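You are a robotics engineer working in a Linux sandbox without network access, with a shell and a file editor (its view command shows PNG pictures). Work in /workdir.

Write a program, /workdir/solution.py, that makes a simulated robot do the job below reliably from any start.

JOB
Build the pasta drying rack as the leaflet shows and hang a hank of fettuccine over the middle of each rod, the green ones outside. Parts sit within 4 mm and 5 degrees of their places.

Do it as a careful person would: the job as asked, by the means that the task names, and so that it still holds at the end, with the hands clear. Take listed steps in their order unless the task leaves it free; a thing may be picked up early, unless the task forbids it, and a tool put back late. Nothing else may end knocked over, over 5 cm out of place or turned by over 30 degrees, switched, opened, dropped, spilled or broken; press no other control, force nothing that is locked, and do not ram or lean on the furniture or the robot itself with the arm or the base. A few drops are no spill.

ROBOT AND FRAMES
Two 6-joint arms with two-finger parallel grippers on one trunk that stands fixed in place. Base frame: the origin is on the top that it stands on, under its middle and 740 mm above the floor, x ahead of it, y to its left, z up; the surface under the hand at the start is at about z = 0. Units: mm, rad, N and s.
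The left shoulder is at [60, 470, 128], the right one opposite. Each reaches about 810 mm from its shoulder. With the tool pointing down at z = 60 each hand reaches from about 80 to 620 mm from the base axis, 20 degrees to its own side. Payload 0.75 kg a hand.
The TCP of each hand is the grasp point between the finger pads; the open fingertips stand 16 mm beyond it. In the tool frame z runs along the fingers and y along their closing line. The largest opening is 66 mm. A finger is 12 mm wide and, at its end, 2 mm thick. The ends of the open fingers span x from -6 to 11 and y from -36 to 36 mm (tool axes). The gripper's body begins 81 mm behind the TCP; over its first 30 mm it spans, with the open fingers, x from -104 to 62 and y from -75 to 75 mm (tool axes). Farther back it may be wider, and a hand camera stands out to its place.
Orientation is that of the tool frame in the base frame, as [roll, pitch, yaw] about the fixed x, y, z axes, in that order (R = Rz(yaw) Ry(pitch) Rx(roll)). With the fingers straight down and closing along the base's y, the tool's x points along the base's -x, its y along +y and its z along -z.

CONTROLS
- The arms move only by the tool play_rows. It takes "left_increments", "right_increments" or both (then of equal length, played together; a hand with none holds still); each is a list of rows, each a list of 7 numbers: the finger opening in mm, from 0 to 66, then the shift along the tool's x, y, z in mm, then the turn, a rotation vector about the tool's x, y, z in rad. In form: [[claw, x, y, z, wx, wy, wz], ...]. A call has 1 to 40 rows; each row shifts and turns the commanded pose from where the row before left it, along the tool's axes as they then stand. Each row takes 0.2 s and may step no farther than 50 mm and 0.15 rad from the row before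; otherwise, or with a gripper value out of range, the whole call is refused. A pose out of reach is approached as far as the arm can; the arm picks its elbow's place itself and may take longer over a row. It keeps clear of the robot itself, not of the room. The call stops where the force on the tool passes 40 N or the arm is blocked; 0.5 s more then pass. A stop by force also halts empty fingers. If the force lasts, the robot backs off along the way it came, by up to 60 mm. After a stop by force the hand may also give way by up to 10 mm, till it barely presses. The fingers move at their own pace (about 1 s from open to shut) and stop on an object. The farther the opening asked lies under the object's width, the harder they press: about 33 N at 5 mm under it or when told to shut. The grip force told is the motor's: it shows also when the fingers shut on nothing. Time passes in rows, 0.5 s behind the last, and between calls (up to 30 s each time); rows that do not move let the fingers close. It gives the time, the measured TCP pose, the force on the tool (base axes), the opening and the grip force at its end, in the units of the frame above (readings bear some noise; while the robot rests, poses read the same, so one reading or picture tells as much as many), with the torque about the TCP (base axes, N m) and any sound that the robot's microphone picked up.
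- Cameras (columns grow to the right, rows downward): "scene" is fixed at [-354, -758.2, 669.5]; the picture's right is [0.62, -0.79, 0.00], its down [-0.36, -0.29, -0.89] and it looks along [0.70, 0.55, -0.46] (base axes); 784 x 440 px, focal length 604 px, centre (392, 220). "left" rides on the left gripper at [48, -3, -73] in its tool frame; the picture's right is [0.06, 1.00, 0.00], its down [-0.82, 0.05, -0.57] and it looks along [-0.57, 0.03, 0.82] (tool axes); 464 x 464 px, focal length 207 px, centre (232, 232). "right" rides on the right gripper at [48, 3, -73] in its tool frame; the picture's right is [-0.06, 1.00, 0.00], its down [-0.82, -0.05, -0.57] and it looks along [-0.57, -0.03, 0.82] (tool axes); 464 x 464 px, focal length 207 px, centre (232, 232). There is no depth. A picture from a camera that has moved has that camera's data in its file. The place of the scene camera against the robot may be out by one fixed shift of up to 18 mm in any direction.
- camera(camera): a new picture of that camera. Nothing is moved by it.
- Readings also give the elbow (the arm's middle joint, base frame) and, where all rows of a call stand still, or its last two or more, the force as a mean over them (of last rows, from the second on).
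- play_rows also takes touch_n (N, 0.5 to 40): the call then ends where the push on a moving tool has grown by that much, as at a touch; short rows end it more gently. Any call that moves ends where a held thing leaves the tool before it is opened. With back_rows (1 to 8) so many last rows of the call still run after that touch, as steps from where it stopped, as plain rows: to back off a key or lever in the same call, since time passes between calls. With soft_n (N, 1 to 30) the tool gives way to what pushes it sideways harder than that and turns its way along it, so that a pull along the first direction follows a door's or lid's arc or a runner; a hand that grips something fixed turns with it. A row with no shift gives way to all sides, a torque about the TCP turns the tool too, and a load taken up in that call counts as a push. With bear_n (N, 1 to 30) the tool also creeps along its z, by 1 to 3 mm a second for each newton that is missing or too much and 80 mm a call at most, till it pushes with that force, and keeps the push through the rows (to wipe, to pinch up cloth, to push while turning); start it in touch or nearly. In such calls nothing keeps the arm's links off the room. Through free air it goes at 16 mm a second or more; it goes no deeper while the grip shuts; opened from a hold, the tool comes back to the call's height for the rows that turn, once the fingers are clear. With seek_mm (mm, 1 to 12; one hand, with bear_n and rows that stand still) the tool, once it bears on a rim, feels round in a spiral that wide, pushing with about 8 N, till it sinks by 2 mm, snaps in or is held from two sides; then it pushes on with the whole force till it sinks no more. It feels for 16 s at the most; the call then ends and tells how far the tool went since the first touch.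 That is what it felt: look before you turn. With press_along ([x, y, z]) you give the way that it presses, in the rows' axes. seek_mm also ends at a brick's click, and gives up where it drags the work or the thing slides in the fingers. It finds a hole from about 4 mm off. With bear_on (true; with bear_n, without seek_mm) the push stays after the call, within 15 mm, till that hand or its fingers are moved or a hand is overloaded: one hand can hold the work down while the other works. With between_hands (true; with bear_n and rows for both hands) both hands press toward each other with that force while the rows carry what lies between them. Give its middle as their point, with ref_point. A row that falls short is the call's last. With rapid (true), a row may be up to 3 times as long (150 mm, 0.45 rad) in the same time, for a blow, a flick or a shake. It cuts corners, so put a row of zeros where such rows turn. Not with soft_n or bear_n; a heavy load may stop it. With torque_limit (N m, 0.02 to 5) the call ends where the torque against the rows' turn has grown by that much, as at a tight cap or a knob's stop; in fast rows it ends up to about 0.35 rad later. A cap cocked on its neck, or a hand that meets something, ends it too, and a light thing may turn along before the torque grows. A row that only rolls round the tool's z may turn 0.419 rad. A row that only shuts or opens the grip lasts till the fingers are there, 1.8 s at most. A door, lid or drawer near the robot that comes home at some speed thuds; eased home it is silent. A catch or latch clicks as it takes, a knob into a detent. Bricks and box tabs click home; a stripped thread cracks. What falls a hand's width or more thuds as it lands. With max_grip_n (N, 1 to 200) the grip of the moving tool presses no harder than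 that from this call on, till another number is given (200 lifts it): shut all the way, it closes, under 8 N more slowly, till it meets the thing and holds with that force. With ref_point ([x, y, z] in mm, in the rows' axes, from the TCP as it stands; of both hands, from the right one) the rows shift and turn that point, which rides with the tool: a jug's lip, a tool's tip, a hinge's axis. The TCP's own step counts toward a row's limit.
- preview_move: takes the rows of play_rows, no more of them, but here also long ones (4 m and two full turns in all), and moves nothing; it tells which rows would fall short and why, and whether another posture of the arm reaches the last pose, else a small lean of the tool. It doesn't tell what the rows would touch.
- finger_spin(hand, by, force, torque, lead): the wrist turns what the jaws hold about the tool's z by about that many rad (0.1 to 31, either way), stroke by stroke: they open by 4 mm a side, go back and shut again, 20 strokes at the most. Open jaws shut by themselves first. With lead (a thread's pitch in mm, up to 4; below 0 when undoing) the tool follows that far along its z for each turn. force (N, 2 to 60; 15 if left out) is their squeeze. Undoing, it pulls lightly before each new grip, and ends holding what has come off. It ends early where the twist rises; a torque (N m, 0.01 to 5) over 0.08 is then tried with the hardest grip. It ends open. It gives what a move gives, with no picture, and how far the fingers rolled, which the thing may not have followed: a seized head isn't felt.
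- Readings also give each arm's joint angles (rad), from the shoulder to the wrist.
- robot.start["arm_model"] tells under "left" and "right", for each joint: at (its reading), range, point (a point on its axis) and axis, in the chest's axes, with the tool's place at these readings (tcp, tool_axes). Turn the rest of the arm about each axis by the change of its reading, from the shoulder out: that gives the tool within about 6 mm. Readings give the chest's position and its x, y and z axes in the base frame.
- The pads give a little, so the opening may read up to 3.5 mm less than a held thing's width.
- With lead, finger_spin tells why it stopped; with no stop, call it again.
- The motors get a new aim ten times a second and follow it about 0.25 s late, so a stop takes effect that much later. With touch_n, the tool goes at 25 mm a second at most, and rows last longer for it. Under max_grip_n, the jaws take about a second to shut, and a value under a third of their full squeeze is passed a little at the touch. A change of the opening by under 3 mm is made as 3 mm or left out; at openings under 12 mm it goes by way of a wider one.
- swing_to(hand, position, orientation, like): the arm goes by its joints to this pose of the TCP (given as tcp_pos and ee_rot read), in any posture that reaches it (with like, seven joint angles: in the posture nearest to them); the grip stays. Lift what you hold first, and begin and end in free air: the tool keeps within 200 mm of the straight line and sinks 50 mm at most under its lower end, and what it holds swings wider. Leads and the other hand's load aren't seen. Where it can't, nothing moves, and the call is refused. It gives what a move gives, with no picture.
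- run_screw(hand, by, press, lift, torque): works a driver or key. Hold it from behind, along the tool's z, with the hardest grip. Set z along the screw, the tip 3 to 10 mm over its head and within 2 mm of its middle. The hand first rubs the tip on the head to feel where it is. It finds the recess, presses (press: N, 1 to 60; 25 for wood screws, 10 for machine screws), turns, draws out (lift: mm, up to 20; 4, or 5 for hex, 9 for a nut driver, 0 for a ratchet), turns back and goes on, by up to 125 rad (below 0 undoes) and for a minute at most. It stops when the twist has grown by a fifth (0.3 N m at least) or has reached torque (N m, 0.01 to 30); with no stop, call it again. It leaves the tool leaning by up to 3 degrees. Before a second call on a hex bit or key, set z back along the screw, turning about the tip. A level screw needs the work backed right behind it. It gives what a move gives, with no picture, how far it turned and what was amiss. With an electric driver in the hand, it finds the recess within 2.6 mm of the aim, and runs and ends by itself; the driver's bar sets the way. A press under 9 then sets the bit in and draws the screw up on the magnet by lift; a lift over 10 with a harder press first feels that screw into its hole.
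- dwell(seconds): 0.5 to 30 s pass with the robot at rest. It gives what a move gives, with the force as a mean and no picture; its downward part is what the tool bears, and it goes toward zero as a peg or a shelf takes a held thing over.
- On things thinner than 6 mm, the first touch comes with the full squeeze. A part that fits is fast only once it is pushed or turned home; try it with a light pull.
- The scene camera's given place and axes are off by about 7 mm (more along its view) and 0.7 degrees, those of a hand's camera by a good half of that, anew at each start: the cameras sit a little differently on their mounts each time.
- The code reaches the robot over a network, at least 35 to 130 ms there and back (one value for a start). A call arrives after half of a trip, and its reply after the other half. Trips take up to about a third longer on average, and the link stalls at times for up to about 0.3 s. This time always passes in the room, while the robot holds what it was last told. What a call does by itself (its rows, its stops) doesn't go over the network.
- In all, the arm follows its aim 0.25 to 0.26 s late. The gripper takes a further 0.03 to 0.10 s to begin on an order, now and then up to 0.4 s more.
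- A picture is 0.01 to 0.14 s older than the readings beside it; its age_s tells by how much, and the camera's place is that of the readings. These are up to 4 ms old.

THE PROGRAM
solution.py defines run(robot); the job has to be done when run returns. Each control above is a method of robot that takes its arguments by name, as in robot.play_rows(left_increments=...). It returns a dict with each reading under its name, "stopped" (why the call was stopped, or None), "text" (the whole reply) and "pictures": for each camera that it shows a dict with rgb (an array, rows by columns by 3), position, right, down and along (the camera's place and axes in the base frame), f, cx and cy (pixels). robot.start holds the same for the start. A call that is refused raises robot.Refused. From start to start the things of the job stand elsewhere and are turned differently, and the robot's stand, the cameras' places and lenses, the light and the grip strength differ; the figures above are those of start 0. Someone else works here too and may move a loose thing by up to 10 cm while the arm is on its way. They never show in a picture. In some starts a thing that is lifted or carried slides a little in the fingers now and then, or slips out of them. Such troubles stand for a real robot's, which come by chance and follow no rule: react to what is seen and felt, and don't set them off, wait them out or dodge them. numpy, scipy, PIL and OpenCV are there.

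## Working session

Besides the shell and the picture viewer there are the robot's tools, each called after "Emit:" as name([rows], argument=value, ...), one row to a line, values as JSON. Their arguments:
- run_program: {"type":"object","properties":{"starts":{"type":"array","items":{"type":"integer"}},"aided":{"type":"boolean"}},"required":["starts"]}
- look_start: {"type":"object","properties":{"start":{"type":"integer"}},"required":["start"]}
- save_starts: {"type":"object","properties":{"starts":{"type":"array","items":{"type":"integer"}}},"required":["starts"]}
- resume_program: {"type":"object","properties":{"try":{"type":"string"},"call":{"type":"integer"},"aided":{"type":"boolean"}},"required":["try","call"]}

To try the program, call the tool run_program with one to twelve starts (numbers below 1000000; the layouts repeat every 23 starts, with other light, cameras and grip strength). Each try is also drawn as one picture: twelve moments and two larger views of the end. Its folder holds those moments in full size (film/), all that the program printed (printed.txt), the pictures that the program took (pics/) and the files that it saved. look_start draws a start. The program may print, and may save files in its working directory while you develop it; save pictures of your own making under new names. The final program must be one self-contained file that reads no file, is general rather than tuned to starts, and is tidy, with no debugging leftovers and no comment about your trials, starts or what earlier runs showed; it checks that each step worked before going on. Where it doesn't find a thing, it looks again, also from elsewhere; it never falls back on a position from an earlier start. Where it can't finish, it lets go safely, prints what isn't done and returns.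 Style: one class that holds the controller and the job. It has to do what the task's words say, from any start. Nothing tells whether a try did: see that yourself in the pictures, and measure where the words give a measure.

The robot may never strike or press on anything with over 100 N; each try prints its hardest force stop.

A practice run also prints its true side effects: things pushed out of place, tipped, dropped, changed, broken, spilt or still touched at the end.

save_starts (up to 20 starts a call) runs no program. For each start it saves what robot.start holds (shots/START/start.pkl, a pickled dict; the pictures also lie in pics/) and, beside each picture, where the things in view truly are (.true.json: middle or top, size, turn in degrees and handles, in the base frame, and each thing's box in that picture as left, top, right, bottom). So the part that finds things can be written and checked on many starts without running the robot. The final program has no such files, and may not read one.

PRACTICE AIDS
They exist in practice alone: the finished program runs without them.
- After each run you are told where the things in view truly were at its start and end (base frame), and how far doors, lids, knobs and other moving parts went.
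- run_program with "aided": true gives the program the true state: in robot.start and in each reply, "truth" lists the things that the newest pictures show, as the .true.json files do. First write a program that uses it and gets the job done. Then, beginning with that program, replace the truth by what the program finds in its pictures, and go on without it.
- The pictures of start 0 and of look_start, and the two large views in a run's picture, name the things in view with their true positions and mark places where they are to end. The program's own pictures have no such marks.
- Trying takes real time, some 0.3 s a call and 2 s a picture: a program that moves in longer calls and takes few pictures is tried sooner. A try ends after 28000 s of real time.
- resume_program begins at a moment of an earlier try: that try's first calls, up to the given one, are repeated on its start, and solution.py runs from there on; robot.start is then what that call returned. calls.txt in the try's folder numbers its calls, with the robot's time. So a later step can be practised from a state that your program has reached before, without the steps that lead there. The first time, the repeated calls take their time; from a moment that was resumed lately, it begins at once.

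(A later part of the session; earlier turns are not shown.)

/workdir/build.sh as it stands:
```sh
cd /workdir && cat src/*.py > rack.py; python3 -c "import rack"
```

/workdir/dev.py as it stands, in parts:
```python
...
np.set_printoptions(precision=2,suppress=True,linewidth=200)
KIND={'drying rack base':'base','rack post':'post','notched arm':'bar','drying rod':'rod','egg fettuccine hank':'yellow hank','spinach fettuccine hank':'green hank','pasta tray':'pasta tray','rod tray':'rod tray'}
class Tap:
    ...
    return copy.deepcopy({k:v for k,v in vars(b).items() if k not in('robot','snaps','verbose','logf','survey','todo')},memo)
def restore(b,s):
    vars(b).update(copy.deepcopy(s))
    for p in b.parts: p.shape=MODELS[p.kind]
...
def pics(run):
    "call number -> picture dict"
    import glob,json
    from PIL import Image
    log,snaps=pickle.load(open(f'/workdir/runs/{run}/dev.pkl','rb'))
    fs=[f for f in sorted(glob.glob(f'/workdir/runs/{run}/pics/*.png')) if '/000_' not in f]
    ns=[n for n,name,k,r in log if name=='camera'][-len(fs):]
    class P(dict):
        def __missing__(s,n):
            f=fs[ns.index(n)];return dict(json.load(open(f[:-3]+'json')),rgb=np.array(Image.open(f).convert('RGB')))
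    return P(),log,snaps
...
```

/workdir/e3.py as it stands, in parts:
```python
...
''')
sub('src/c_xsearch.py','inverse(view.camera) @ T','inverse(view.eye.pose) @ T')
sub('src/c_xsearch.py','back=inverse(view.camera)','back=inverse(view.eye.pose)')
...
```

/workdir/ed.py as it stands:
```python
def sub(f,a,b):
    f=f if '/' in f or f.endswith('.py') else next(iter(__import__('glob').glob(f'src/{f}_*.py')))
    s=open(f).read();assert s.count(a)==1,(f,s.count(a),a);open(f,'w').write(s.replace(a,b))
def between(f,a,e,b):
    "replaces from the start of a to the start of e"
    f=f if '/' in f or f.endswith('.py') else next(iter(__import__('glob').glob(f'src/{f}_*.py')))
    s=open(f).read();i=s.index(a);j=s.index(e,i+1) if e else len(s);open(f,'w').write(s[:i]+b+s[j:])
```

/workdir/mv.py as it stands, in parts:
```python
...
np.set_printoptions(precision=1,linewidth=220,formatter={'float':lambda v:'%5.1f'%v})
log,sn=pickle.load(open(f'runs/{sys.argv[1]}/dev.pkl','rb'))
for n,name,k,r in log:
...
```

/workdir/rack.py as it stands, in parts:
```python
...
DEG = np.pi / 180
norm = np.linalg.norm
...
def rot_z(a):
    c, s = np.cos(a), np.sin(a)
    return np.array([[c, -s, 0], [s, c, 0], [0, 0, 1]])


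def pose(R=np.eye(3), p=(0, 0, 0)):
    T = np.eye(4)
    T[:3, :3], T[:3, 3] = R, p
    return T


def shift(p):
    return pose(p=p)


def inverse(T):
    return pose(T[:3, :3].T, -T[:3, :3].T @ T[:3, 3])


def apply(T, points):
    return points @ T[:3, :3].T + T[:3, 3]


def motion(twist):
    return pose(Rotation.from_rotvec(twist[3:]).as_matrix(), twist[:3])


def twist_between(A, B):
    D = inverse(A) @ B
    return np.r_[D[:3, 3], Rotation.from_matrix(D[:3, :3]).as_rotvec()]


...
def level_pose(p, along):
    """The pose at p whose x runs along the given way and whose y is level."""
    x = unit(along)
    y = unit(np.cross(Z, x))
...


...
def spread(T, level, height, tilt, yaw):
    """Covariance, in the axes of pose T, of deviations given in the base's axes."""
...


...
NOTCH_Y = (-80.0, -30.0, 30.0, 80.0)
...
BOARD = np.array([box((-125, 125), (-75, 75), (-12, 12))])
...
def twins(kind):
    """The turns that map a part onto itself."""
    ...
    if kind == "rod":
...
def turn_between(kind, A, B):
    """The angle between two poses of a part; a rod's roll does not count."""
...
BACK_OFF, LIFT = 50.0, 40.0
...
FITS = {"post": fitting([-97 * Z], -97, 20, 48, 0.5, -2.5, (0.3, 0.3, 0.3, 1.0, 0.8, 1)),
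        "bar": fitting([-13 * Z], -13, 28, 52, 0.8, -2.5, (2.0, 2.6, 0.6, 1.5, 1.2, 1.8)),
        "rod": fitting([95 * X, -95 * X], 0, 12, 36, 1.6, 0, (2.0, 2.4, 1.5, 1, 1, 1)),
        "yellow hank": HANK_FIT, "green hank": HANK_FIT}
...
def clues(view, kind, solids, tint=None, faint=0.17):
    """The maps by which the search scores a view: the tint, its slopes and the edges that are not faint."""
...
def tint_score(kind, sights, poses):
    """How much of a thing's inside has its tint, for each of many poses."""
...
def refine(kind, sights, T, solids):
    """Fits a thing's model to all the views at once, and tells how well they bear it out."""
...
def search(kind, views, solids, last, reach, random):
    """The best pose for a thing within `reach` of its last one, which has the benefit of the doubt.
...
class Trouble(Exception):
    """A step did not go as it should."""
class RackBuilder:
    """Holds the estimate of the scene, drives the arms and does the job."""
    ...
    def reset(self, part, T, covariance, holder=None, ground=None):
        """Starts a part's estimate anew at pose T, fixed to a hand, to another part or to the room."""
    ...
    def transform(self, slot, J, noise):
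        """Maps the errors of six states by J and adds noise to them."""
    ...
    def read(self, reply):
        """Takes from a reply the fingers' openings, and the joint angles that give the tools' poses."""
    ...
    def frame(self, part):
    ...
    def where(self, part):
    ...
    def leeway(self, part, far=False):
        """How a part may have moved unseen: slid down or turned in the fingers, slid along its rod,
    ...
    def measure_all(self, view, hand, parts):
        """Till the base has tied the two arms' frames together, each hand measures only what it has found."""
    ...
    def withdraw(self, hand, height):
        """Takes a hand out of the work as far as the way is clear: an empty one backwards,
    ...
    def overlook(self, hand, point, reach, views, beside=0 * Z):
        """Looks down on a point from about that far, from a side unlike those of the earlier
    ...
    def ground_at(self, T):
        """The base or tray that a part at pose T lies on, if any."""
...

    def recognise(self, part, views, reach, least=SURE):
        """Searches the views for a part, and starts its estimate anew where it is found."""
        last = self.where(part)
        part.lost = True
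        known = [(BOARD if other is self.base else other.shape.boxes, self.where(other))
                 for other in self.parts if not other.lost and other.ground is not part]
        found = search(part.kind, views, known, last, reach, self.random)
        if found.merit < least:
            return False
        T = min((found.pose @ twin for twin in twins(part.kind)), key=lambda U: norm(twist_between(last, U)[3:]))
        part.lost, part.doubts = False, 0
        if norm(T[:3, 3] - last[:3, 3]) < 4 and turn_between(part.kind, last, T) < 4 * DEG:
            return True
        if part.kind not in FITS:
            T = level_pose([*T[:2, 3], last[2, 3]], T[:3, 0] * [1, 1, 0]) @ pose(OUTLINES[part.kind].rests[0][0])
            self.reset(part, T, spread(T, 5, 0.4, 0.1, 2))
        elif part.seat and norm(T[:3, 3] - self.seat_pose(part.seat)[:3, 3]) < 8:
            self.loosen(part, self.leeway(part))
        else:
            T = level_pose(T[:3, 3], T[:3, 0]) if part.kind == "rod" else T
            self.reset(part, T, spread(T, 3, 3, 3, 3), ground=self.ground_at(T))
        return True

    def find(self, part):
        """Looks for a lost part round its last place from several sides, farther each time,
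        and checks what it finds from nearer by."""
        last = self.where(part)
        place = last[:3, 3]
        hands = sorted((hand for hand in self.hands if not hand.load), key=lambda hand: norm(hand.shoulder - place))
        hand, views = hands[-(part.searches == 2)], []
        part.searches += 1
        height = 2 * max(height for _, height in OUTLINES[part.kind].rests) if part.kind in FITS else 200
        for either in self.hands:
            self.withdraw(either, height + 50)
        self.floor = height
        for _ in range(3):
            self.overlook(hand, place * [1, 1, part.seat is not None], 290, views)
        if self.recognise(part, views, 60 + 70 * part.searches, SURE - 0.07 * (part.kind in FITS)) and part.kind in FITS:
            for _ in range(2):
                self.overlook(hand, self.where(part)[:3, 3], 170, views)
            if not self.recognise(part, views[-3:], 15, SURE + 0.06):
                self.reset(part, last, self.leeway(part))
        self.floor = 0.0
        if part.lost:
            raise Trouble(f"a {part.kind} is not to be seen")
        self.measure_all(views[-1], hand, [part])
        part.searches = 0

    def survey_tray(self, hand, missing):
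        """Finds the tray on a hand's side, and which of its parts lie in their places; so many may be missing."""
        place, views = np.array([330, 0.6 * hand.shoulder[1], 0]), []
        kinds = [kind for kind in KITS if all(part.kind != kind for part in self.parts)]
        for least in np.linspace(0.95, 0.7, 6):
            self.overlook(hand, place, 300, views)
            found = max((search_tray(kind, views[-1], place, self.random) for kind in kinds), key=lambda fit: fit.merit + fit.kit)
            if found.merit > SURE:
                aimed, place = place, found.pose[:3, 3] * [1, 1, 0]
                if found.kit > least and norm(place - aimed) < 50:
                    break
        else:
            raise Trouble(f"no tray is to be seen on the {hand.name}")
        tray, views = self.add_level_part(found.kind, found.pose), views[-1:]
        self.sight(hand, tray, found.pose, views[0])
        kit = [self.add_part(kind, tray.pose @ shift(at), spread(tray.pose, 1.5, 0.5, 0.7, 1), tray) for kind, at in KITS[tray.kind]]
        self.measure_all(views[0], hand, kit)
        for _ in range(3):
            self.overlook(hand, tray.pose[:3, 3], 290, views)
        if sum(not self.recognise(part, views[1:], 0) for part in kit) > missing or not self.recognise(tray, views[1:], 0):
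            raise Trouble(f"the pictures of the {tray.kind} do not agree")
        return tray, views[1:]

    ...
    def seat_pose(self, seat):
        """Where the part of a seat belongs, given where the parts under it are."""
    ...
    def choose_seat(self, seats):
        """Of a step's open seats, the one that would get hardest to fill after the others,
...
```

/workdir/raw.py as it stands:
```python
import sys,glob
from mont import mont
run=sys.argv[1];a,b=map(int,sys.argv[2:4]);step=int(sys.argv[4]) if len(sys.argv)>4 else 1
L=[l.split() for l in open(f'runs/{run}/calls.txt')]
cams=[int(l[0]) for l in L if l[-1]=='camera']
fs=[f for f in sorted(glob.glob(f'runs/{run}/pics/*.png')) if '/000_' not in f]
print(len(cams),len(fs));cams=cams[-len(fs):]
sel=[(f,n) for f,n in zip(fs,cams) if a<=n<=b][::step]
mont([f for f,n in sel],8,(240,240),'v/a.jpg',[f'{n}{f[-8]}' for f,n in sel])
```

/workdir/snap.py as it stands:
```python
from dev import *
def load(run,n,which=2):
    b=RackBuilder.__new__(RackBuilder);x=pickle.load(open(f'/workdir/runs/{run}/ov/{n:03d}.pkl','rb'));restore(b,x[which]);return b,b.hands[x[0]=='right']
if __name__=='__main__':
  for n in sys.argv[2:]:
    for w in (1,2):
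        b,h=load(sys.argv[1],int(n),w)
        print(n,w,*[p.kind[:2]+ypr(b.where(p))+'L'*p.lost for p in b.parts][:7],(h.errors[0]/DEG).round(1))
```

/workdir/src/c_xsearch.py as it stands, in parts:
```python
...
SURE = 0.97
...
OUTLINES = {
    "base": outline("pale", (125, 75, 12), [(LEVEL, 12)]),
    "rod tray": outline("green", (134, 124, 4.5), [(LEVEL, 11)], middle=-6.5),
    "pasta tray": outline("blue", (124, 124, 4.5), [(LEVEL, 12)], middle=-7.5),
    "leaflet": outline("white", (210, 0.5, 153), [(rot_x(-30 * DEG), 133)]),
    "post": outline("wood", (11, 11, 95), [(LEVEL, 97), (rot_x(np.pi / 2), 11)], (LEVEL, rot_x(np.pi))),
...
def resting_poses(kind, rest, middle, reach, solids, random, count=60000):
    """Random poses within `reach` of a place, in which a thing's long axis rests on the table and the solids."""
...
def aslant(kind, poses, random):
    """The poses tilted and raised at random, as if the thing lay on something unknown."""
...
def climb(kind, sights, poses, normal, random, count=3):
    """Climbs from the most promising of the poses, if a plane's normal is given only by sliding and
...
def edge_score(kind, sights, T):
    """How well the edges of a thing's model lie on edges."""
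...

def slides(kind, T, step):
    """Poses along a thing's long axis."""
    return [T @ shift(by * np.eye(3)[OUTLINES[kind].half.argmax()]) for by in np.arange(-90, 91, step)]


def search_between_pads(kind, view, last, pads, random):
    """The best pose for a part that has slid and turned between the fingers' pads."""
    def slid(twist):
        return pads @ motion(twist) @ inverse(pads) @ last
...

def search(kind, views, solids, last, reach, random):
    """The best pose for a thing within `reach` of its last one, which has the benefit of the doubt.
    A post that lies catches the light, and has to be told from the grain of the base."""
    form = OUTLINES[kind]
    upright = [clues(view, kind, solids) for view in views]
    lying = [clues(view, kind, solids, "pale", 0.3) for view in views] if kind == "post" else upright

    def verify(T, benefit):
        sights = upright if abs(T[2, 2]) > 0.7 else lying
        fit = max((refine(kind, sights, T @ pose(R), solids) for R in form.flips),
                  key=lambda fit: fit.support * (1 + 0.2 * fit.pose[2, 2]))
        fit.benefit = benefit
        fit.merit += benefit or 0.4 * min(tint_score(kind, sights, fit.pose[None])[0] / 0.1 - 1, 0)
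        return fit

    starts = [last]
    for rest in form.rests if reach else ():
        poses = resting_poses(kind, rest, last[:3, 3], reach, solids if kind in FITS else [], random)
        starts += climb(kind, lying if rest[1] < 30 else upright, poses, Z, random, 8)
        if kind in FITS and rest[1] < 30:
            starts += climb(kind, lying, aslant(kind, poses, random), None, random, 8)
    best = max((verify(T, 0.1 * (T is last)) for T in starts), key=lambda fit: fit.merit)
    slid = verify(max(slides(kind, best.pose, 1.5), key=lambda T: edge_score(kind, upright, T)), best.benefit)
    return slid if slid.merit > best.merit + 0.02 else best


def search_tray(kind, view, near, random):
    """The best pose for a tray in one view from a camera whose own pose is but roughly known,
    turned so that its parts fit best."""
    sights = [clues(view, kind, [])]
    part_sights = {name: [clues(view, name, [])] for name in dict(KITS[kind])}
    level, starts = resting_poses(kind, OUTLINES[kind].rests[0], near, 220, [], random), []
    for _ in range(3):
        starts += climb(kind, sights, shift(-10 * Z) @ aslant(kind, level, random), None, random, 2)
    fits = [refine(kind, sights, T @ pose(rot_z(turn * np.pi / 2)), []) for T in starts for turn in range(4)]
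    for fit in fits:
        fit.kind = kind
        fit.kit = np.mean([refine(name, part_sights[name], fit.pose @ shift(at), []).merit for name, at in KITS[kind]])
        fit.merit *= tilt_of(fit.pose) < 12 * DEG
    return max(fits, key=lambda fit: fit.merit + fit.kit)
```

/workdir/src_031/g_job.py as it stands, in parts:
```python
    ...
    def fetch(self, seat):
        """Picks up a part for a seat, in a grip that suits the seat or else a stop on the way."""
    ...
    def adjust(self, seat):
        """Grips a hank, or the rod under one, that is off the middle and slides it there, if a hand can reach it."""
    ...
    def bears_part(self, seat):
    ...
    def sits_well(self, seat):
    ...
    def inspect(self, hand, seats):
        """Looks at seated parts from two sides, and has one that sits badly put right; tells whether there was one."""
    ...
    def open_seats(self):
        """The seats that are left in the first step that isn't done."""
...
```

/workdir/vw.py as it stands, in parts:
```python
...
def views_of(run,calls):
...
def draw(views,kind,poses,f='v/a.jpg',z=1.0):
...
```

```bash
cd /workdir; cat > rh.py <<'E'
"history of the rods' true and estimated offsets along the rack"
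import sys,glob,pickle,re
from dev import *
import snap
def hist(run):
    log,_=pickle.load(open(f'runs/{run}/dev.pkl','rb'))
    B=None;out={}
    ends=[int(l.split()[0]) for l in open(f'runs/{run}/log.txt') if re.search(' (END|INSPECT) ',l)]
    last={}
    for n,name,k,r in log:
        for t in r.get('truth',[]):
            if t['name']=='drying rack base': B=pose(rot_z(t['yaw']*DEG),t['centre'])
        if B is None: continue
        for t in r.get('truth',[]):
            if t['name']=='drying rod':
                p=apply(inverse(B),np.array(t['centre'],float))
                if abs(p[2]-177)<1.5 and abs(p[0])<15: last[int(np.argmin(np.abs(np.array(NOTCH_Y)-p[1])))]=np.array(t['centre'],float)
        if n in ends and last and os.path.exists(f'runs/{run}/ov/{n:03d}.pkl'):
            s=pickle.load(open(f'runs/{run}/ov/{n:03d}.pkl','rb'))[2];b=RackBuilder.__new__(RackBuilder);restore(b,s)
            flip=np.sign(b.base.pose[:3,0]@B[:3,0])
            for i,seat in enumerate(b.steps[2]):
                j=i if flip>0 else 3-i
                if seat.part and j in last:
                    out.setdefault(i,[]).append((apply(inverse(b.base.pose),b.where(seat.part)[:3,3])[0],flip*apply(inverse(B),last[j])[0]))
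    return out
if __name__=='__main__':
    for d in sorted(glob.glob(f'runs/{sys.argv[1]}/dev.pkl')):
        run=d.split('/')[1]
        try: o=hist(run)
        except Exception as e: print(run,repr(e));continue
        print(run,' | '.join('%.1f/%.1f>%.1f/%.1f'%(*v[0],*v[-1]) for i,v in sorted(o.items())))
E
python3 rh.py '03[012]_*'; python3 rh.py '029_*'
```

```text
030_start115 -0.8/-0.9>-0.1/-1.2 | -1.4/-0.9>-1.1/-0.9 | 0.9/-0.3>0.2/-0.3 | -1.0/-2.0>-1.5/-2.0
030_start116 -0.5/-2.3>-0.2/-1.3 | -0.9/-1.4>-0.5/-0.3 | 0.1/-0.7>-0.6/-0.7 | -1.0/1.2>0.3/1.3
030_start117 1.8/-0.7>-1.4/-1.7 | 1.1/1.9>0.4/-0.1 | -2.7/-0.9>-1.2/-1.0 | -0.3/-0.5>0.3/1.6
030_start118 -0.9/-1.7>-0.7/-0.4 | -0.3/-3.9>-0.1/-0.4 | 2.0/0.4>0.6/0.4 | -2.8/-1.8>-2.4/-2.3
030_start119 -2.6/-0.8>1.1/0.4 | -1.0/1.4>1.8/1.4 | 0.0/1.0>0.2/0.7 | -0.3/-0.2>-0.3/-0.2
030_start120 
031_start121 
031_start122 
031_start123 
031_start124 
031_start125 
031_start126 
032_start127 1.3/0.8>-0.5/-0.2 | 1.9/2.2>1.8/1.3 | 1.1/1.9>2.1/1.9 | 1.1/0.2>1.3/1.1
032_start130 1.8/-0.3>-1.9/-0.3 | -0.8/0.7>0.3/0.6 | -0.2/0.3>-0.1/0.3 | -1.3/-0.7>-1.1/-0.7
032_start131 1.0/1.3>1.3/0.1 | 1.3/-0.0>0.7/-0.0 | 1.7/-0.5>0.7/-1.4 | 1.2/1.8>2.2/0.6
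032_start132 0.2/0.4>0.9/0.4 | -0.5/-1.2>-1.0/-1.8 | 1.5/-1.0>-0.4/-1.0 | -0.2/-1.2>0.3/-0.4
032_start133 6.6/-0.7>-0.1/-1.4 | 0.0/-0.1>1.0/-0.1 | 0.6/-1.9>-2.0/-1.9 | 0.4/1.4>1.5/2.1
032_start134 -2.6/-2.9>-2.1/-2.9 | -2.1/-1.9>1.2/0.2 | -1.6/-0.2>0.3/-0.2 | -1.2/0.9>1.6/0.9
032_start135 
032_start136 -0.8/1.4>0.7/0.4 | -1.9/-1.5>-1.6/-1.5 | -0.5/3.5>2.3/2.5 | 1.6/3.6>2.9/3.6
032_start138 0.3/-4.3>-3.4/-4.3 | 0.2/0.3>0.2/0.3 | 0.2/-0.3>0.1/-0.3 | -3.3/1.8>0.9/2.1
032_start144 2.1/-1.8>-1.5/-1.8 | -0.6/0.8>1.1/0.8 | -0.5/1.3>0.3/1.3 | 1.4/1.5>-1.2/-1.2
029_start102 0.0/-0.6>0.1/-0.6 | -0.2/-0.5>-0.4/-0.5 | -0.0/-0.5>0.1/-0.5 | -0.0/0.6>0.1/0.6
029_start104 -0.7/-1.1>-0.7/-0.8 | 1.3/1.3>0.8/1.6 | 0.4/1.9>0.5/0.9 | -0.7/1.1>-0.3/1.1
029_start105 -1.4/-1.2>-1.1/-0.9 | -0.6/-0.9>-1.0/-0.9 | 0.6/1.6>1.7/2.6 | 0.4/3.1>3.1/3.1
029_start112 -0.6/-0.5>-1.0/-1.5 | -0.2/-2.1>-1.7/-1.8 | -0.6/-0.7>-0.3/-0.4 | 0.6/2.1>1.1/2.1
```

```bash
cd /workdir; cp -r src src_032; cat ed.py; cat > e5.py <<'E'
from ed import *
X='src/c_xsearch.py'
sub(X,'''def slides(kind, T, step):
    """Poses along a thing's long axis."""
    return [T @ shift(by * np.eye(3)[OUTLINES[kind].half.argmax()]) for by in np.arange(-90, 91, step)]
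''','''def slides(kind, T, step):
    """Poses along a thing's long axis."""
    return [T @ shift(by * np.eye(3)[OUTLINES[kind].half.argmax()]) for by in np.arange(-90, 91, step)]


def nearest_twin(kind, T, like):
    return min((T @ twin for twin in twins(kind)), key=lambda U: norm(twist_between(like, U)[3:]))
''')
sub(X,'''def search(kind, views, solids, last, reach, random):
    """The best pose for a thing within `reach` of its last one, which has the benefit of the doubt.
    A post that lies catches the light, and has to be told from the grain of the base."""''',
'''def search(kind, views, solids, last, reach, random, seated=()):
    """The best pose for a thing within `reach` of its last one, which has the benefit of the doubt, or in
    one of the `seated` poses. A post that lies catches the light, and has to be told from the grain of the base."""''')
sub(X,'''    starts = [last]
    for rest in''','''    starts = [last, *seated]
    for T in seated:
        starts += sorted((T @ shift(by * X) for by in range(-60, 61, 4)), key=lambda U: -edge_score(kind, upright, U))[:3]
    for rest in''')
between('e','    def recognise(','    def survey_tray(','''    def vacancies(self, part):
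        """The seats that a part may have fallen into; a hank may land on any rod."""
        return [seat for step in self.steps for seat in step
                if seat.kind.split()[-1] == part.kind.split()[-1] and (seat.part is None or seat.part is part)
                and all(support.part for support in seat.supports)]

    def put_down_as_at(self, part, T):
        """Starts a part's estimate anew where it has been found: in a seat, or lying loose."""
        seats = self.vacancies(part)
        T = level_pose(T[:3, 3], T[:3, 0]) if part.kind == "rod" else T
        self.reset(part, T, spread(T, 3, 3, 3, 3), ground=self.ground_at(T))
        for seat in seats:
            goal = self.seat_pose(seat)
            U = nearest_twin(part.kind, T, goal)
            aside = apply(inverse(goal), U[:3, 3]) / [60 if part.kind.endswith("hank") else 8, 8, 8]
            if norm(aside) < 1 and turn_between(part.kind, goal, U) < 10 * DEG:
                self.seat(part, U, seat if seat.kind == part.kind else None)

    def recognise(self, part, views, reach, least=SURE):
        """Searches the views for a part, and starts its estimate anew where it is found."""
        last = self.where(part)
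        part.lost = True
        known = [(BOARD if other is self.base else other.shape.boxes, self.where(other))
                 for other in self.parts if not other.lost and other.ground is not part]
        found = search(part.kind, views, known, last, reach, self.random, list(map(self.seat_pose, self.vacancies(part))))
        if found.merit < least:
            return False
        T = nearest_twin(part.kind, found.pose, last)
        part.lost, part.doubts = False, 0
        if norm(T[:3, 3] - last[:3, 3]) < 4 and turn_between(part.kind, last, T) < 4 * DEG and not part.fallen:
            return True
        if part.kind in FITS:
            self.put_down_as_at(part, T)
        else:
            T = level_pose([*T[:2, 3], last[2, 3]], T[:3, 0] * [1, 1, 0]) @ pose(OUTLINES[part.kind].rests[0][0])
            self.reset(part, T, spread(T, 5, 0.4, 0.1, 2))
        return True

    def find(self, part):
        """Looks for a lost part round its last place from several sides, farther each time,
        and checks what it finds from nearer by."""
        last = self.where(part)
        place = last[:3, 3]
        hands = sorted((hand for hand in self.hands if not hand.load), key=lambda hand: norm(hand.shoulder - place))
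        hand, views = hands[-(part.searches == 2)], []
        part.searches += 1
        height = 2 * max(height for _, height in OUTLINES[part.kind].rests) if part.kind in FITS else 200
        for either in self.hands:
            self.withdraw(either, height + 50)
        self.floor = height
        for _ in range(3):
            self.overlook(hand, place * [1, 1, part.seat is not None], 290, views)
        if self.recognise(part, views, 60 + 70 * part.searches, SURE - 0.07 * (part.kind in FITS)) and part.kind in FITS:
            sure = False
            try:
                for _ in range(2):
                    self.overlook(hand, self.where(part)[:3, 3], 170, views)
                sure = self.recognise(part, views[-3:], 15, SURE + 0.06)
            finally:
                if not sure:
                    self.give_up_for_lost(part, last)
        self.floor = 0.0
        if part.lost:
            raise Trouble(f"a {part.kind} is not to be seen")
        self.measure_all(views[-1], hand, [part])
        part.searches = 0

''')
E
grep -n "lost = True" src/*.py
```

```text
def sub(f,a,b):
    f=f if '/' in f or f.endswith('.py') else next(iter(__import__('glob').glob(f'src/{f}_*.py')))
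    s=open(f).read();assert s.count(a)==1,(f,s.count(a),a);open(f,'w').write(s.replace(a,b))
def between(f,a,e,b):
    "replaces from the start of a to the start of e"
    f=f if '/' in f or f.endswith('.py') else next(iter(__import__('glob').glob(f'src/{f}_*.py')))
    s=open(f).read();i=s.index(a);j=s.index(e,i+1) if e else len(s);open(f,'w').write(s[:i]+b+s[j:])
src/e_find.py:49:        part.lost = True
src/e_find.py:121:            self.base.lost = True
src/g_job.py:8:            part.lost = True
src/g_job.py:26:            part.lost = True
src/g_job.py:41:                part.lost = True
src/g_job.py:312:                    part.lost = True
```

```bash
cd /workdir; python3 - <<'E'
s=open('e5.py').read()
a=s.index("    def put_down_as_at(");b=s.index("    def find(self, part):")
s=s[:a]+'''    def seat_holding(self, part, T):
        """The seat that holds a part at pose T, if any."""
        for seat in self.vacancies(part):
            goal = self.seat_pose(seat)
            aside = apply(inverse(goal), T[:3, 3]) / [60 if part.kind.endswith("hank") else 8, 8, 8]
            if norm(aside) < 1 and turn_between(part.kind, goal, nearest_twin(part.kind, T, goal)) < 10 * DEG:
                return seat
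        return None

    def recognise(self, part, views, reach, least=SURE):
        """Searches the views for a part, and starts its estimate anew where it is found."""
        last = self.where(part)
        part.lost = True
        known = [(BOARD if other is self.base else other.shape.boxes, self.where(other))
                 for other in self.parts if not other.lost and other.ground is not part]
        found = search(part.kind, views, known, last, reach, self.random, list(map(self.seat_pose, self.vacancies(part))))
        if found.merit < least:
            return False
        T = nearest_twin(part.kind, found.pose, last)
        T = level_pose(T[:3, 3], T[:3, 0]) if part.kind == "rod" else T
        part.lost, part.doubts, seat = False, 0, self.seat_holding(part, T)
        if norm(T[:3, 3] - last[:3, 3]) < 4 and turn_between(part.kind, last, T) < 4 * DEG and seat is part.seat:
            return True
        if part.kind not in FITS:
            T = level_pose([*T[:2, 3], last[2, 3]], T[:3, 0] * [1, 1, 0]) @ pose(OUTLINES[part.kind].rests[0][0])
            self.reset(part, T, spread(T, 5, 0.4, 0.1, 2))
        elif seat:
            T = nearest_twin(part.kind, T, self.seat_pose(seat))
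            self.reset(part, T, spread(T, 3, 2, 2, 2), ground=self.base)
            self.lodge(part, seat, seat.kind == part.kind)
        else:
            self.reset(part, T, spread(T, 3, 3, 3, 3), ground=self.ground_at(T))
        return True

'''+s[b:]
s=s.replace('''                    self.give_up_for_lost(part, last)
''','''                    self.reset(part, last, self.leeway(part))
                    part.lost = True
''')
s+='''
sub('d',"""        part.holder, part.ground, part.seat, part.doubts, part.lift = holder, ground, None, 0, LIFT
        part.pose = inverse(self.frame(part)) @ T
        self.transform(part.slot, np.zeros((6, 6)), covariance)
""",\'\'\'        part.holder, part.ground, part.seat, part.doubts, part.lift, part.checked = holder, ground, None, 0, LIFT, False
        part.pose = inverse(self.frame(part)) @ T
        self.transform(part.slot, np.zeros((6, 6)), covariance)

    @staticmethod
    def lodge(part, seat, to_stay):
        """Notes that a part sits in a seat, to stay there or to be lifted out again."""
        part.lift = FITS[part.kind].rise
        if to_stay:
            part.seat, seat.part = seat, part
\'\'\')
sub('d',"""                part.pose = home @ motion(0.85 * twist_between(home, part.pose))
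""","""                part.pose = part.pose @ motion(np.clip(0.15 * twist_between(part.pose, home), -0.6, 0.6))
""")
sub('g',"""        part.lift = FITS[part.kind].rise
        if seat is self.target:
            part.seat, seat.part = seat, part
""","""        self.lodge(part, seat, seat is self.target)
""")
between('g','    def inspect(','    def open_seats(',\'\'\'    def inspect(self, hand, seats):
        """Looks at seated parts from two sides, and has the first that sits badly put right."""
        views = []
        for _ in range(2):
            self.overlook(hand, np.mean([self.seat_pose(seat)[:3, 3] for seat in seats], axis=0), 170, views, self.base.pose[:3, 0])
        for seat in seats:
            if self.sits_well(seat) or seat.redone == 3:
                seat.part.checked = True
                continue
            seat.redone += 1
            across = apply(inverse(self.seat_pose(seat)), self.where(seat.part)[:3, 3])[1:]
            slid = seat.kind == "rod" and norm(across) < 2 and seat.redone < 3
            if seat.kind.endswith("hank") or self.bears_part(seat) or slid:
                self.adjust(seat)
            else:
                seat.part.seat = seat.part = None
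            return

    def due_for_inspection(self):
        """The parts of the finished steps that are not yet checked, and with them all that may have slid since."""
        finished = sum(takewhile(lambda step: all(seat.part for seat in step), self.steps), [])
        if all(seat.part.checked for seat in finished):
            return []
        return [seat for seat in finished if not seat.part.checked or FITS[seat.kind].play > 1]

\'\'\')
sub('g',"""        seats = self.open_seats()
        if lost:""","""        seats, due = self.open_seats(), self.due_for_inspection()
        if lost:""")
sub('g',"""        elif seats:
            if not any(seat is self.target for seat in seats):
                self.target = self.choose_seat(seats)
            self.fetch(self.target)
        else:
            nearest = min(self.hands, key=lambda hand: norm(hand.shoulder - self.base.pose[:3, 3]))
            return not self.inspect(nearest, sum(self.steps[2:], []))
        return False
""","""        elif due:
            self.inspect(min(self.hands, key=lambda hand: norm(hand.shoulder - self.base.pose[:3, 3])), due)
        elif seats:
            if not any(seat is self.target for seat in seats):
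                self.target = self.choose_seat(seats)
            self.fetch(self.target)
        return not (lost or loaded or due or seats)
""")
sub('a',"from itertools import islice, product","from itertools import islice, product, takewhile")
'''
open('e5.py','w').write(s)
E
python3 e5.py && sh build.sh && sed -n '/def inspect/,/def recover/p' src/g_job.py
```

```text
    def inspect(self, hand, seats):
        """Looks at seated parts from two sides, and has the first that sits badly put right."""
        views = []
        for _ in range(2):
            self.overlook(hand, np.mean([self.seat_pose(seat)[:3, 3] for seat in seats], axis=0), 170, views, self.base.pose[:3, 0])
        for seat in seats:
            if self.sits_well(seat) or seat.redone == 3:
                seat.part.checked = True
                continue
            seat.redone += 1
            across = apply(inverse(self.seat_pose(seat)), self.where(seat.part)[:3, 3])[1:]
            slid = seat.kind == "rod" and norm(across) < 2 and seat.redone < 3
            if seat.kind.endswith("hank") or self.bears_part(seat) or slid:
                self.adjust(seat)
            else:
                seat.part.seat = seat.part = None
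            return

    def due_for_inspection(self):
        """The parts of the finished steps that are not yet checked, and with them all that may have slid since."""
        finished = sum(takewhile(lambda step: all(seat.part for seat in step), self.steps), [])
        if all(seat.part.checked for seat in finished):
            return []
        return [seat for seat in finished if not seat.part.checked or FITS[seat.kind].play > 1]

    def open_seats(self):
        """The seats that are left in the first step that isn't done."""
        return next(filter(None, ([seat for seat in step if seat.part is None] for step in self.steps)), [])

    def advance(self):
        """Does the next thing that the job needs; tells whether it is complete."""
        loaded = next((hand for hand in self.hands if hand.load), None)
        for part in self.parts:
            part.lost = part.lost or (part.doubts > 2 and not part.holder and part.kind != "leaflet")
        lost = [part for part in self.parts if part.lost and part.searches < 4 and (not loaded or part is self.base or part.seat)]
        seats, due = self.open_seats(), self.due_for_inspection()
        if lost:
            self.find(max(lost, key=lambda part: part.shape.girth))
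        elif loaded and (loaded.load.doubts >= 5 or not any(seat is self.target for seat in seats)):
            self.put_aside(loaded)
        elif loaded:
            self.deliver(loaded, self.target)
            if self.target.part and not self.sits_well(self.target):
                self.inspect(loaded, [self.target])
        elif due:
            self.inspect(min(self.hands, key=lambda hand: norm(hand.shoulder - self.base.pose[:3, 3])), due)
        elif seats:
            if not any(seat is self.target for seat in seats):
                self.target = self.choose_seat(seats)
            self.fetch(self.target)
        return not (lost or loaded or due or seats)

    def recover(self):
```

```bash
cd /workdir; cat bench.py vw.py rb.sh; grep -n -E 'recognise|FIND|TROUBLE' runs/032_start135/log.txt | head -20
```

```text
"replays the logged searches; prints the old and the new verdicts"
from vw import *
import re
for run,kind,calls,reach,verdict,rest in finds(sys.argv[1]):
    if len(sys.argv)>2 and not re.search(sys.argv[2],f'{kind} {calls[0]} {reach}'): continue
    b,V=views_of(run,calls)
    lost=[p for p in b.parts if p.kind==kind and p.lost] or sorted([p for p in b.parts if p.kind==kind],key=lambda p:norm(b.where(p)[:3,3]-np.array(re.findall(r'\((-?\d+),(-?\d+),(-?\d+)',rest)[0],float)))
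    t=time.time();r=RackBuilder.recognise(b,lost[0],V,reach);f=LAST[0]
    print(run,kind,calls[0],reach,verdict,rest,'->',r,'%.2f/%.2f'%(f.merit,f.quality),ypr(f.pose),'%.1fs'%(time.time()-t),flush=True)
"rebuilds the views of logged looks"
from snap import *
def views_of(run,calls):
    P,log,_=pics(run);B,_=load(run,calls[-1]);out=[]
    for i,n in enumerate(calls):
        b,h=load(run,n);v=make_view(P[n]);v.eye=b.eyes[-1];v.rgb=P[n]['rgb'];b.mask_robot(v,h)
        if len(calls)-i<=4: v.eye=B.eyes[i-len(calls)]
        out.append(v)
    return B,out
def draw(views,kind,poses,f='v/a.jpg',z=1.0):
    ims=[]
    for v in views:
        im=cv2.resize(v.rgb,None,fx=z,fy=z)
        for T,c in zip(poses,[(0,255,255),(255,0,0),(255,0,255),(0,0,255)]):
            M=inverse(v.eye.pose)@T;p,_,_=edge_samples(v,MODELS[kind],M,(),3)
            for u in project(v,apply(M,p))*z: cv2.circle(im,(int(u[0]+.5),int(u[1]+.5)),0,c,-1)
        ims.append(im)
    cv2.imwrite(f,np.hstack(ims)[...,::-1])
def finds(pattern):
    "(run, kind, look calls, reach, verdict, line, truths after) of each logged search"
    import glob,re
    for f in sorted(glob.glob(f'runs/{pattern}/log.txt')):
        looks=[];on=False
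        for l in open(f):
            w=l.split()
            if w[1]=='FIND': looks=[];on=True
            if w[1]=='look': looks.append(int(w[0]))
            m=re.search(r'recognise (\D+) (\d+) (True|False) (.*)',l)
            if m and on: yield f[5:-8],m[1],looks[-3:],int(m[2]),m[3],m[4]
            if w[1] in('found','TROUBLE'): on=False
if __name__=='__main__':
    for x in finds(sys.argv[1]): print(*x)
cd /workdir; sh build.sh; (timeout 570 python3 rb.py 0 "$1" > o1.txt & timeout 570 python3 rb.py 1 "$1" > o2.txt; wait); cat o1.txt o2.txt | sort
8:13   recognise rod 0 True 1.28/0.81 (234,149,21 y-89 t2)
9:13   recognise rod 0 True 1.30/0.80 (277,150,20 y-89 t3)
10:13   recognise rod 0 True 1.33/0.83 (321,151,20 y-89 t2)
11:13   recognise rod 0 True 1.29/0.79 (364,151,22 y-89 t2)
12:13   recognise post 0 True 1.30/0.90 (422,172,101 y-89 t1)
13:13   recognise post 0 True 1.26/0.91 (424,75,100 y-89 t1)
14:13   recognise rod tray 0 True 1.40/0.90 (330,149,9 y-89 t0)
20:24   recognise bar 0 True 1.42/0.92 (331,-336,17 y-94 t1)
21:24   recognise bar 0 True 1.42/0.92 (327,-396,15 y-94 t1)
22:24   recognise green hank 0 True 1.32/0.87 (231,-477,60 y-94 t0)
23:24   recognise green hank 0 True 1.22/0.87 (350,-486,59 y-95 t0)
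24:24   recognise yellow hank 0 True 1.36/0.88 (290,-482,60 y-94 t0)
25:24   recognise yellow hank 0 True 1.32/0.88 (410,-490,60 y-94 t1)
26:24   recognise pasta tray 0 True 1.40/0.90 (325,-424,10 y-94 t0)
27:24   recognise leaflet 200 True 1.31/0.91 (588,-466,134 y-89 t31)
91:109 TROUBLE the bar has left the right hand
92:113 FIND bar (378,-105,235 y-164 t0)
97:120   recognise bar 130 False 0.83/0.56 (404,-145,151 y-162 t114)
98:120 TROUBLE a bar is not to be seen
99:122 FIND bar (378,-105,235 y-164 t0)
```

```bash
cd /workdir; cat snap.py; sed -i 's/^def restore(b,s):/def restore(b,s):\n    for p in s["parts"]: vars(p).setdefault("checked",False)/' dev.py; (timeout 500 python3 bench.py 032_start138 'hank (306|315|324|333) ' > o1.txt 2>&1 & timeout 500 python3 bench.py 032_start135 'bar 1[0-5]. ' > o2.txt 2>&1; wait); cat o1.txt o2.txt
```

```text
from dev import *
def load(run,n,which=2):
    b=RackBuilder.__new__(RackBuilder);x=pickle.load(open(f'/workdir/runs/{run}/ov/{n:03d}.pkl','rb'));restore(b,x[which]);return b,b.hands[x[0]=='right']
if __name__=='__main__':
  for n in sys.argv[2:]:
    for w in (1,2):
        b,h=load(sys.argv[1],int(n),w)
        print(n,w,*[p.kind[:2]+ypr(b.where(p))+'L'*p.lost for p in b.parts][:7],(h.errors[0]/DEG).round(1))
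032_start138 yellow hank 306 130 False 0.71/0.48 (448,12,41 y129 t64) -> True 1.04/0.87 (355,-40,145 y-16 t0) 9.1s
032_start138 yellow hank 315 200 False 0.83/0.57 (358,-37,75 y-19 t176) -> True 1.05/0.87 (355,-39,145 y-15 t0) 9.8s
032_start138 yellow hank 324 270 False 0.80/0.59 (348,-161,233 y155 t77) -> True 1.11/0.85 (356,-39,144 y-13 t1) 8.8s
032_start138 yellow hank 333 340 True 0.92/0.73 (361,-83,-1 y-106 t89) -> True 1.04/0.88 (354,-40,145 y-16 t1) 8.4s
032_start135 bar 116 130 False 0.83/0.56 (404,-145,151 y-162 t114) -> False 0.63/0.42 (479,-250,34 y50 t167) 12.6s
032_start135 bar 125 200 False 0.72/0.53 (505,-88,31 y0 t168) -> False 0.73/0.48 (594,-41,46 y-24 t135) 12.6s
032_start135 bar 134 270 True 0.95/0.66 (529,-364,50 y53 t117) -> False 0.82/0.54 (175,45,26 y72 t52) 10.6s
```

```bash
cd /workdir; sed -n 80,104p runs/032_start135/log.txt | cut -c1-200; cat > s8.py <<'E'
from vw import *
b,V=views_of('032_start135',[116,118,120])
p=[p for p in b.parts if p.kind=='bar' and p.lost][0]
seats=b.vacancies(p);print([ypr(b.seat_pose(s)) for s in seats])
known=[(BOARD if o is b.base else o.shape.boxes,b.where(o)) for o in b.parts if not o.lost]
S=[clues(v,'bar',known) for v in V]
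fs=[]
for s in seats:
    f=refine('bar',S,b.seat_pose(s),known);print(ypr(f.pose),f.quality,f.merit,tint_score('bar',S,f.pose[None]));fs.append(f.pose)
draw(V,'bar',fs,z=1.2)
E
python3 s8.py
```

```text
96   look r ba100/67 ro93/33 ro81/40 ro75/31 ro93/15 po97/105
97   look l ba94/163 le99/21 ro95/20 pa100/29 ba90/71 ba93/18 po85/48 po95/41
97 END [ 0.1  0.2  0.2  0.4 -0.1 -0.4] (378,-106,101 y-164 t0)
97 PICK bar r w47 l16 c0.5+0.0 at [ 333. -339.   17.] t 244.9 cpu 88
99   look r pa90/102 ba97/279 ba96/72 gr92/36 gr78/52 ye81/51 ye93/18
101   look r pa79/104 ba88/298 ba96/102 gr86/43 gr87/62 ye90/61 ye98/19
105   look r pa99/90 ba*91/271 ba96/27 gr93/18 gr87/57 ye89/57
105 held 46.2 [ 0.4 -0.   0.  -0.   0.3 -0. ]
105 INSERT r w47 l15 c0.6+0.0 at [ 378. -105.  182.] swing [0. 0.]
107   look r ba100/30 le100/25 ro100/26 pa100/18 ro89/47 ro87/53 ba*90/272 po90/48
107 FAULT ('over', 'bar')
109 TROUBLE the bar has left the right hand
113 FIND bar (378,-105,235 y-164 t0)
116   look r ba93/93 le100/37 ro82/45 ro84/30 ro79/22 ro79/13 ro73/13 po59/59 po100/16
116      truth notched arm [384.0, -105.0, 182.0] 17.0 0
118   look r ba95/90 ro90/45 pa100/43 ro90/37 ro96/58 ba95/74 po69/56 gr78/19
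120   look r ba100/123 po54/47 po81/41
120   recognise bar 130 False 0.83/0.56 (404,-145,151 y-162 t114)
120 TROUBLE a bar is not to be seen
122 FIND bar (378,-105,235 y-164 t0)
125   look r ba98/61 le100/37 ro91/54 pa100/26 ro86/49 ro87/60 ro82/56 ro82/47 po63/57
127   look r ba95/127 po35/50 po89/64
129   look r ba95/81 le100/18 ro100/28 pa99/14 ro78/35 ro77/32 ro90/26 po79/123 po73/64
129   recognise bar 200 False 0.72/0.53 (505,-88,31 y0 t168)
129 TROUBLE a bar is not to be seen
['(378,-105,182 y-163 t0)', '(196,-159,182 y-163 t0)']
(379,-103,183 y-160 t6) 0.20307689879754318 0.24498752793742734 [0.11]
(195,-160,183 y-164 t0) 0.002480622386988241 0.0032341661269596166 [0.01]
```

View /workdir/v/a.jpg

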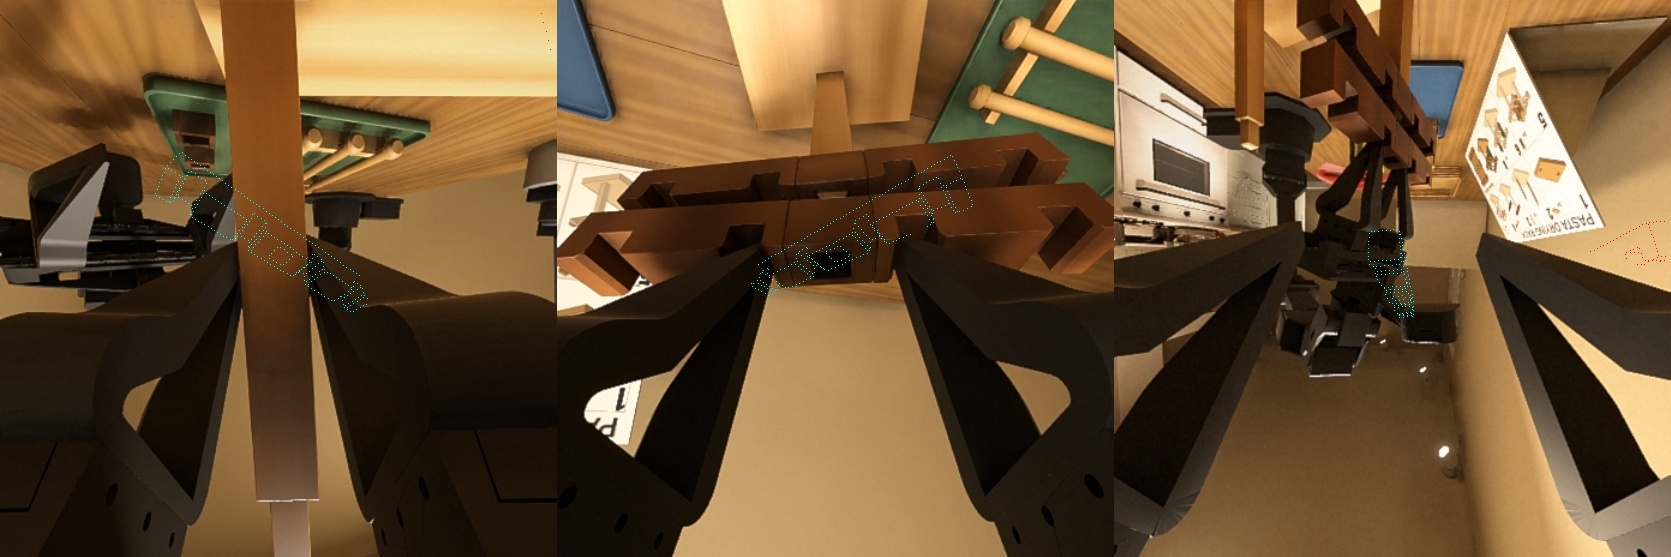

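```bash
cd /workdir; ls runs/032_start135/pics/*.png | wc -l; ls runs/032_start135/pics/*.png | head -5; ls runs/032_start135/pics/*.png | tail -3; grep -c camera runs/032_start135/calls.txt;  ls runs/032_start138/pics/*.png | wc -l; grep -c camera runs/032_start138/calls.txt; df -h . | tail -1
```

```text
378
runs/032_start135/pics/000_left.png
runs/032_start135/pics/000_right.png
runs/032_start135/pics/000_scene.png
runs/032_start135/pics/001_left.png
runs/032_start135/pics/002_right.png
runs/032_start135/pics/989_left.png
runs/032_start135/pics/994_right.png
runs/032_start135/pics/995_left.png
375
223
220
/dev/vda        252G   11G   71G  13% /
```

```bash
cd /workdir; python3 - <<'E'
from ed import *
sub('dev.py',"sorted(glob.glob(f'/workdir/runs/{run}/pics/*.png'))","sorted(glob.glob(f'/workdir/runs/{run}/pics/*.png'),key=lambda f:int(f.split('/')[-1].split('_')[0]))")
sub('raw.py',"sorted(glob.glob(f'runs/{run}/pics/*.png'))","sorted(glob.glob(f'runs/{run}/pics/*.png'),key=lambda f:int(f.split('/')[-1].split('_')[0]))")
X='src/c_xsearch.py'
between(X,'    def verify(T, benefit):','def search_tray(','''    def verify(T, benefit):
        sights = upright if abs(T[2, 2]) > 0.7 else lying
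        fit = max((refine(kind, sights, T @ pose(R), solids) for R in form.flips),
                  key=lambda fit: fit.support * (1 + 0.2 * fit.pose[2, 2]))
        fit.benefit = benefit
        fit.merit += benefit + (T is not last) * 0.4 * min(tint_score(kind, sights, fit.pose[None])[0] / 0.1 - 1, 0)
        return fit

    likely, starts = [last, *seated], []
    for T in seated:
        likely += sorted((T @ shift(by * X) for by in range(-60, 61, 4)), key=lambda U: -edge_score(kind, upright, U))[:3]
    for rest in form.rests if reach else ():
        poses = resting_poses(kind, rest, last[:3, 3], reach, solids if kind in FITS else [], random)
        starts += climb(kind, lying if rest[1] < 30 else upright, poses, Z, random, 8)
        if kind in FITS and rest[1] < 30:
            starts += climb(kind, lying, aslant(kind, poses, random), None, random, 8)
    best = max([verify(T, 0.1) for T in likely] + [verify(T, 0) for T in starts], key=lambda fit: fit.merit)
    slid = verify(max(slides(kind, best.pose, 1.5), key=lambda T: edge_score(kind, upright, T)), best.benefit)
    return slid if slid.merit > best.merit + 0.02 else best


''')
sub(X,'''    """The best pose for a thing within `reach` of its last one, which has the benefit of the doubt, or in
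    one of the `seated` poses. A post that lies catches the light, and has to be told from the grain of the base."""''',
'''    """The best pose for a thing within `reach` of its last one. That one and the `seated` ones have the benefit
    of the doubt. A post that lies catches the light, and has to be told from the grain of the base."""''')
E
sh build.sh;  (timeout 500 python3 bench.py 032_start138 'hank (306|315|324|333) ' > o1.txt 2>&1 & timeout 500 python3 bench.py 032_start135 'bar 1[0-5]. ' > o2.txt 2>&1; wait); cat o1.txt o2.txt; python3 s8.py
```

```text
032_start138 yellow hank 306 130 False 0.71/0.48 (448,12,41 y129 t64) -> True 1.14/0.87 (355,-40,145 y-16 t0) 9.2s
032_start138 yellow hank 315 200 False 0.83/0.57 (358,-37,75 y-19 t176) -> True 1.15/0.87 (355,-39,145 y-15 t0) 10.1s
032_start138 yellow hank 324 270 False 0.80/0.59 (348,-161,233 y155 t77) -> True 1.21/0.85 (356,-39,144 y-13 t1) 9.2s
032_start138 yellow hank 333 340 True 0.92/0.73 (361,-83,-1 y-106 t89) -> True 1.14/0.88 (354,-40,145 y-16 t1) 8.9s
032_start135 bar 116 130 False 0.83/0.56 (404,-145,151 y-162 t114) -> True 1.35/0.89 (378,-106,183 y-164 t0) 13.7s
032_start135 bar 125 200 False 0.72/0.53 (505,-88,31 y0 t168) -> True 1.36/0.88 (378,-105,183 y-164 t1) 13.7s
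032_start135 bar 134 270 True 0.95/0.66 (529,-364,50 y53 t117) -> True 1.38/0.91 (378,-105,183 y-164 t0) 9.5s
['(378,-105,182 y-163 t0)', '(196,-159,182 y-163 t0)']
(378,-106,183 y-164 t0) 0.8910439943679609 1.2508710909858856 [0.4]
(193,-153,183 y-168 t3) 0.10181433878936001 0.1075080538683498 [0.]
```

```bash
cd /workdir; cat rb.py | head -40; sh rb.sh 'rod|post' | cut -c1-130
```

```text
"recall of the first-stage searches"
from ds import *
import importlib
def build():
    out=[]
    C=[c for c in cases('03[1-9]*') if c[3]>50]
    known_truth={('030_start120','post'):(219,-45,35),('030_start118','rod'):(360,190,21)}
    for c in finds('030*'):
        if c[3]>50 and (c[0],c[1]) in known_truth and 70<c[2][0]<200: C.append((*c,np.array(known_truth[c[0],c[1]],float)))
    for run,kind,calls,reach,verdict,rest,truth in C:
        b,V,part,known=setup(run,calls,kind,rest)
        if norm((b.where(part)[:3,3]-truth)[:2])<1.5 and abs(b.where(part)[0,0]-1)<1e-6: continue
        out.append((run,kind,calls,reach,truth,b.where(part),known,[(dict(rgb=v.rgb,f=v.f,cx=v.centre[0]+.5,cy=v.centre[1]+.5),v.eye.pose,np.minimum(v.depth,6e4).astype(np.float16)) for v in V]))
    pickle.dump(out,open('rb.pkl','wb'))
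def views(c):
    V=[]
    for p,E,d in c[7]:
        v=make_view(p);v.eye=Record(pose=E);v.depth=d.astype(np.float32);v.rgb=p['rgb'];V.append(v)
    return V
if __name__=='__main__':
    if sys.argv[1]=='build': build();sys.exit()
    C=[c for c in pickle.load(open('rb.pkl','rb')) if re.search(sys.argv[2],f'{c[0]} {c[1]} {c[2][0]}')]
    for c in C[int(sys.argv[1])::2]:
        run,kind,calls,reach,truth,last,known,_=c;V=views(c);t=time.time()
        F=[search(kind,V,known,last,reach,np.random.default_rng(s)) for s in range(3)]
        print(kind,run[:3],run[-3:],calls[0],reach,*['%s%.2f'%('+' if norm(f.pose[:3,3]-truth)<20 else '-',f.merit) for f in F],'%.1fs'%((time.time()-t)/3),flush=True)
post 030 120 105 340 +1.05 +1.05 +1.05 7.5s
post 030 120 74 130 +1.22 +1.22 +1.23 8.0s
post 030 120 87 200 +1.10 +1.10 +1.09 8.4s
post 030 120 96 270 +1.20 +1.20 +1.21 7.7s
post 031 121 78 130 +1.19 +1.19 +1.19 7.8s
post 031 122 111 130 +1.14 +1.14 +1.14 8.2s
post 031 122 118 200 +1.10 +1.10 +1.09 7.0s
post 031 122 186 130 -1.33 -1.32 -1.32 8.0s
post 031 123 135 130 +1.30 +1.30 +1.30 7.0s
post 031 123 216 130 +1.26 +1.26 +1.26 7.8s
post 031 124 107 130 +1.33 +1.33 +1.33 7.1s
post 031 124 162 130 +1.26 +1.26 +1.26 7.1s
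post 031 125 107 130 +1.28 +1.28 +1.28 7.5s
post 031 125 169 130 +1.30 +1.30 +1.30 8.5s
rod 030 118 169 130 +1.18 +1.18 +1.18 4.1s
rod 030 118 178 200 +1.23 +1.24 +1.25 4.1s
rod 031 121 104 130 +1.10 +1.11 +1.12 3.7s
rod 031 121 111 200 +1.10 +1.10 +1.10 3.7s
rod 031 121 49 130 +1.19 +1.19 +1.19 3.9s
rod 031 122 83 130 +1.25 +1.25 +1.25 3.9s
rod 031 123 162 130 +1.18 +1.20 +1.19 3.9s
rod 031 123 54 130 +1.21 +1.24 +1.25 3.9s
rod 031 124 134 130 +1.21 +1.27 +1.20 3.6s
rod 031 124 189 130 +1.20 +1.20 +1.20 3.6s
rod 031 125 134 130 +1.03 -0.92 -1.03 3.8s
rod 031 125 141 200 +1.08 -0.92 +0.96 3.8s
rod 031 125 196 130 +1.29 +1.30 +1.30 3.8s
```

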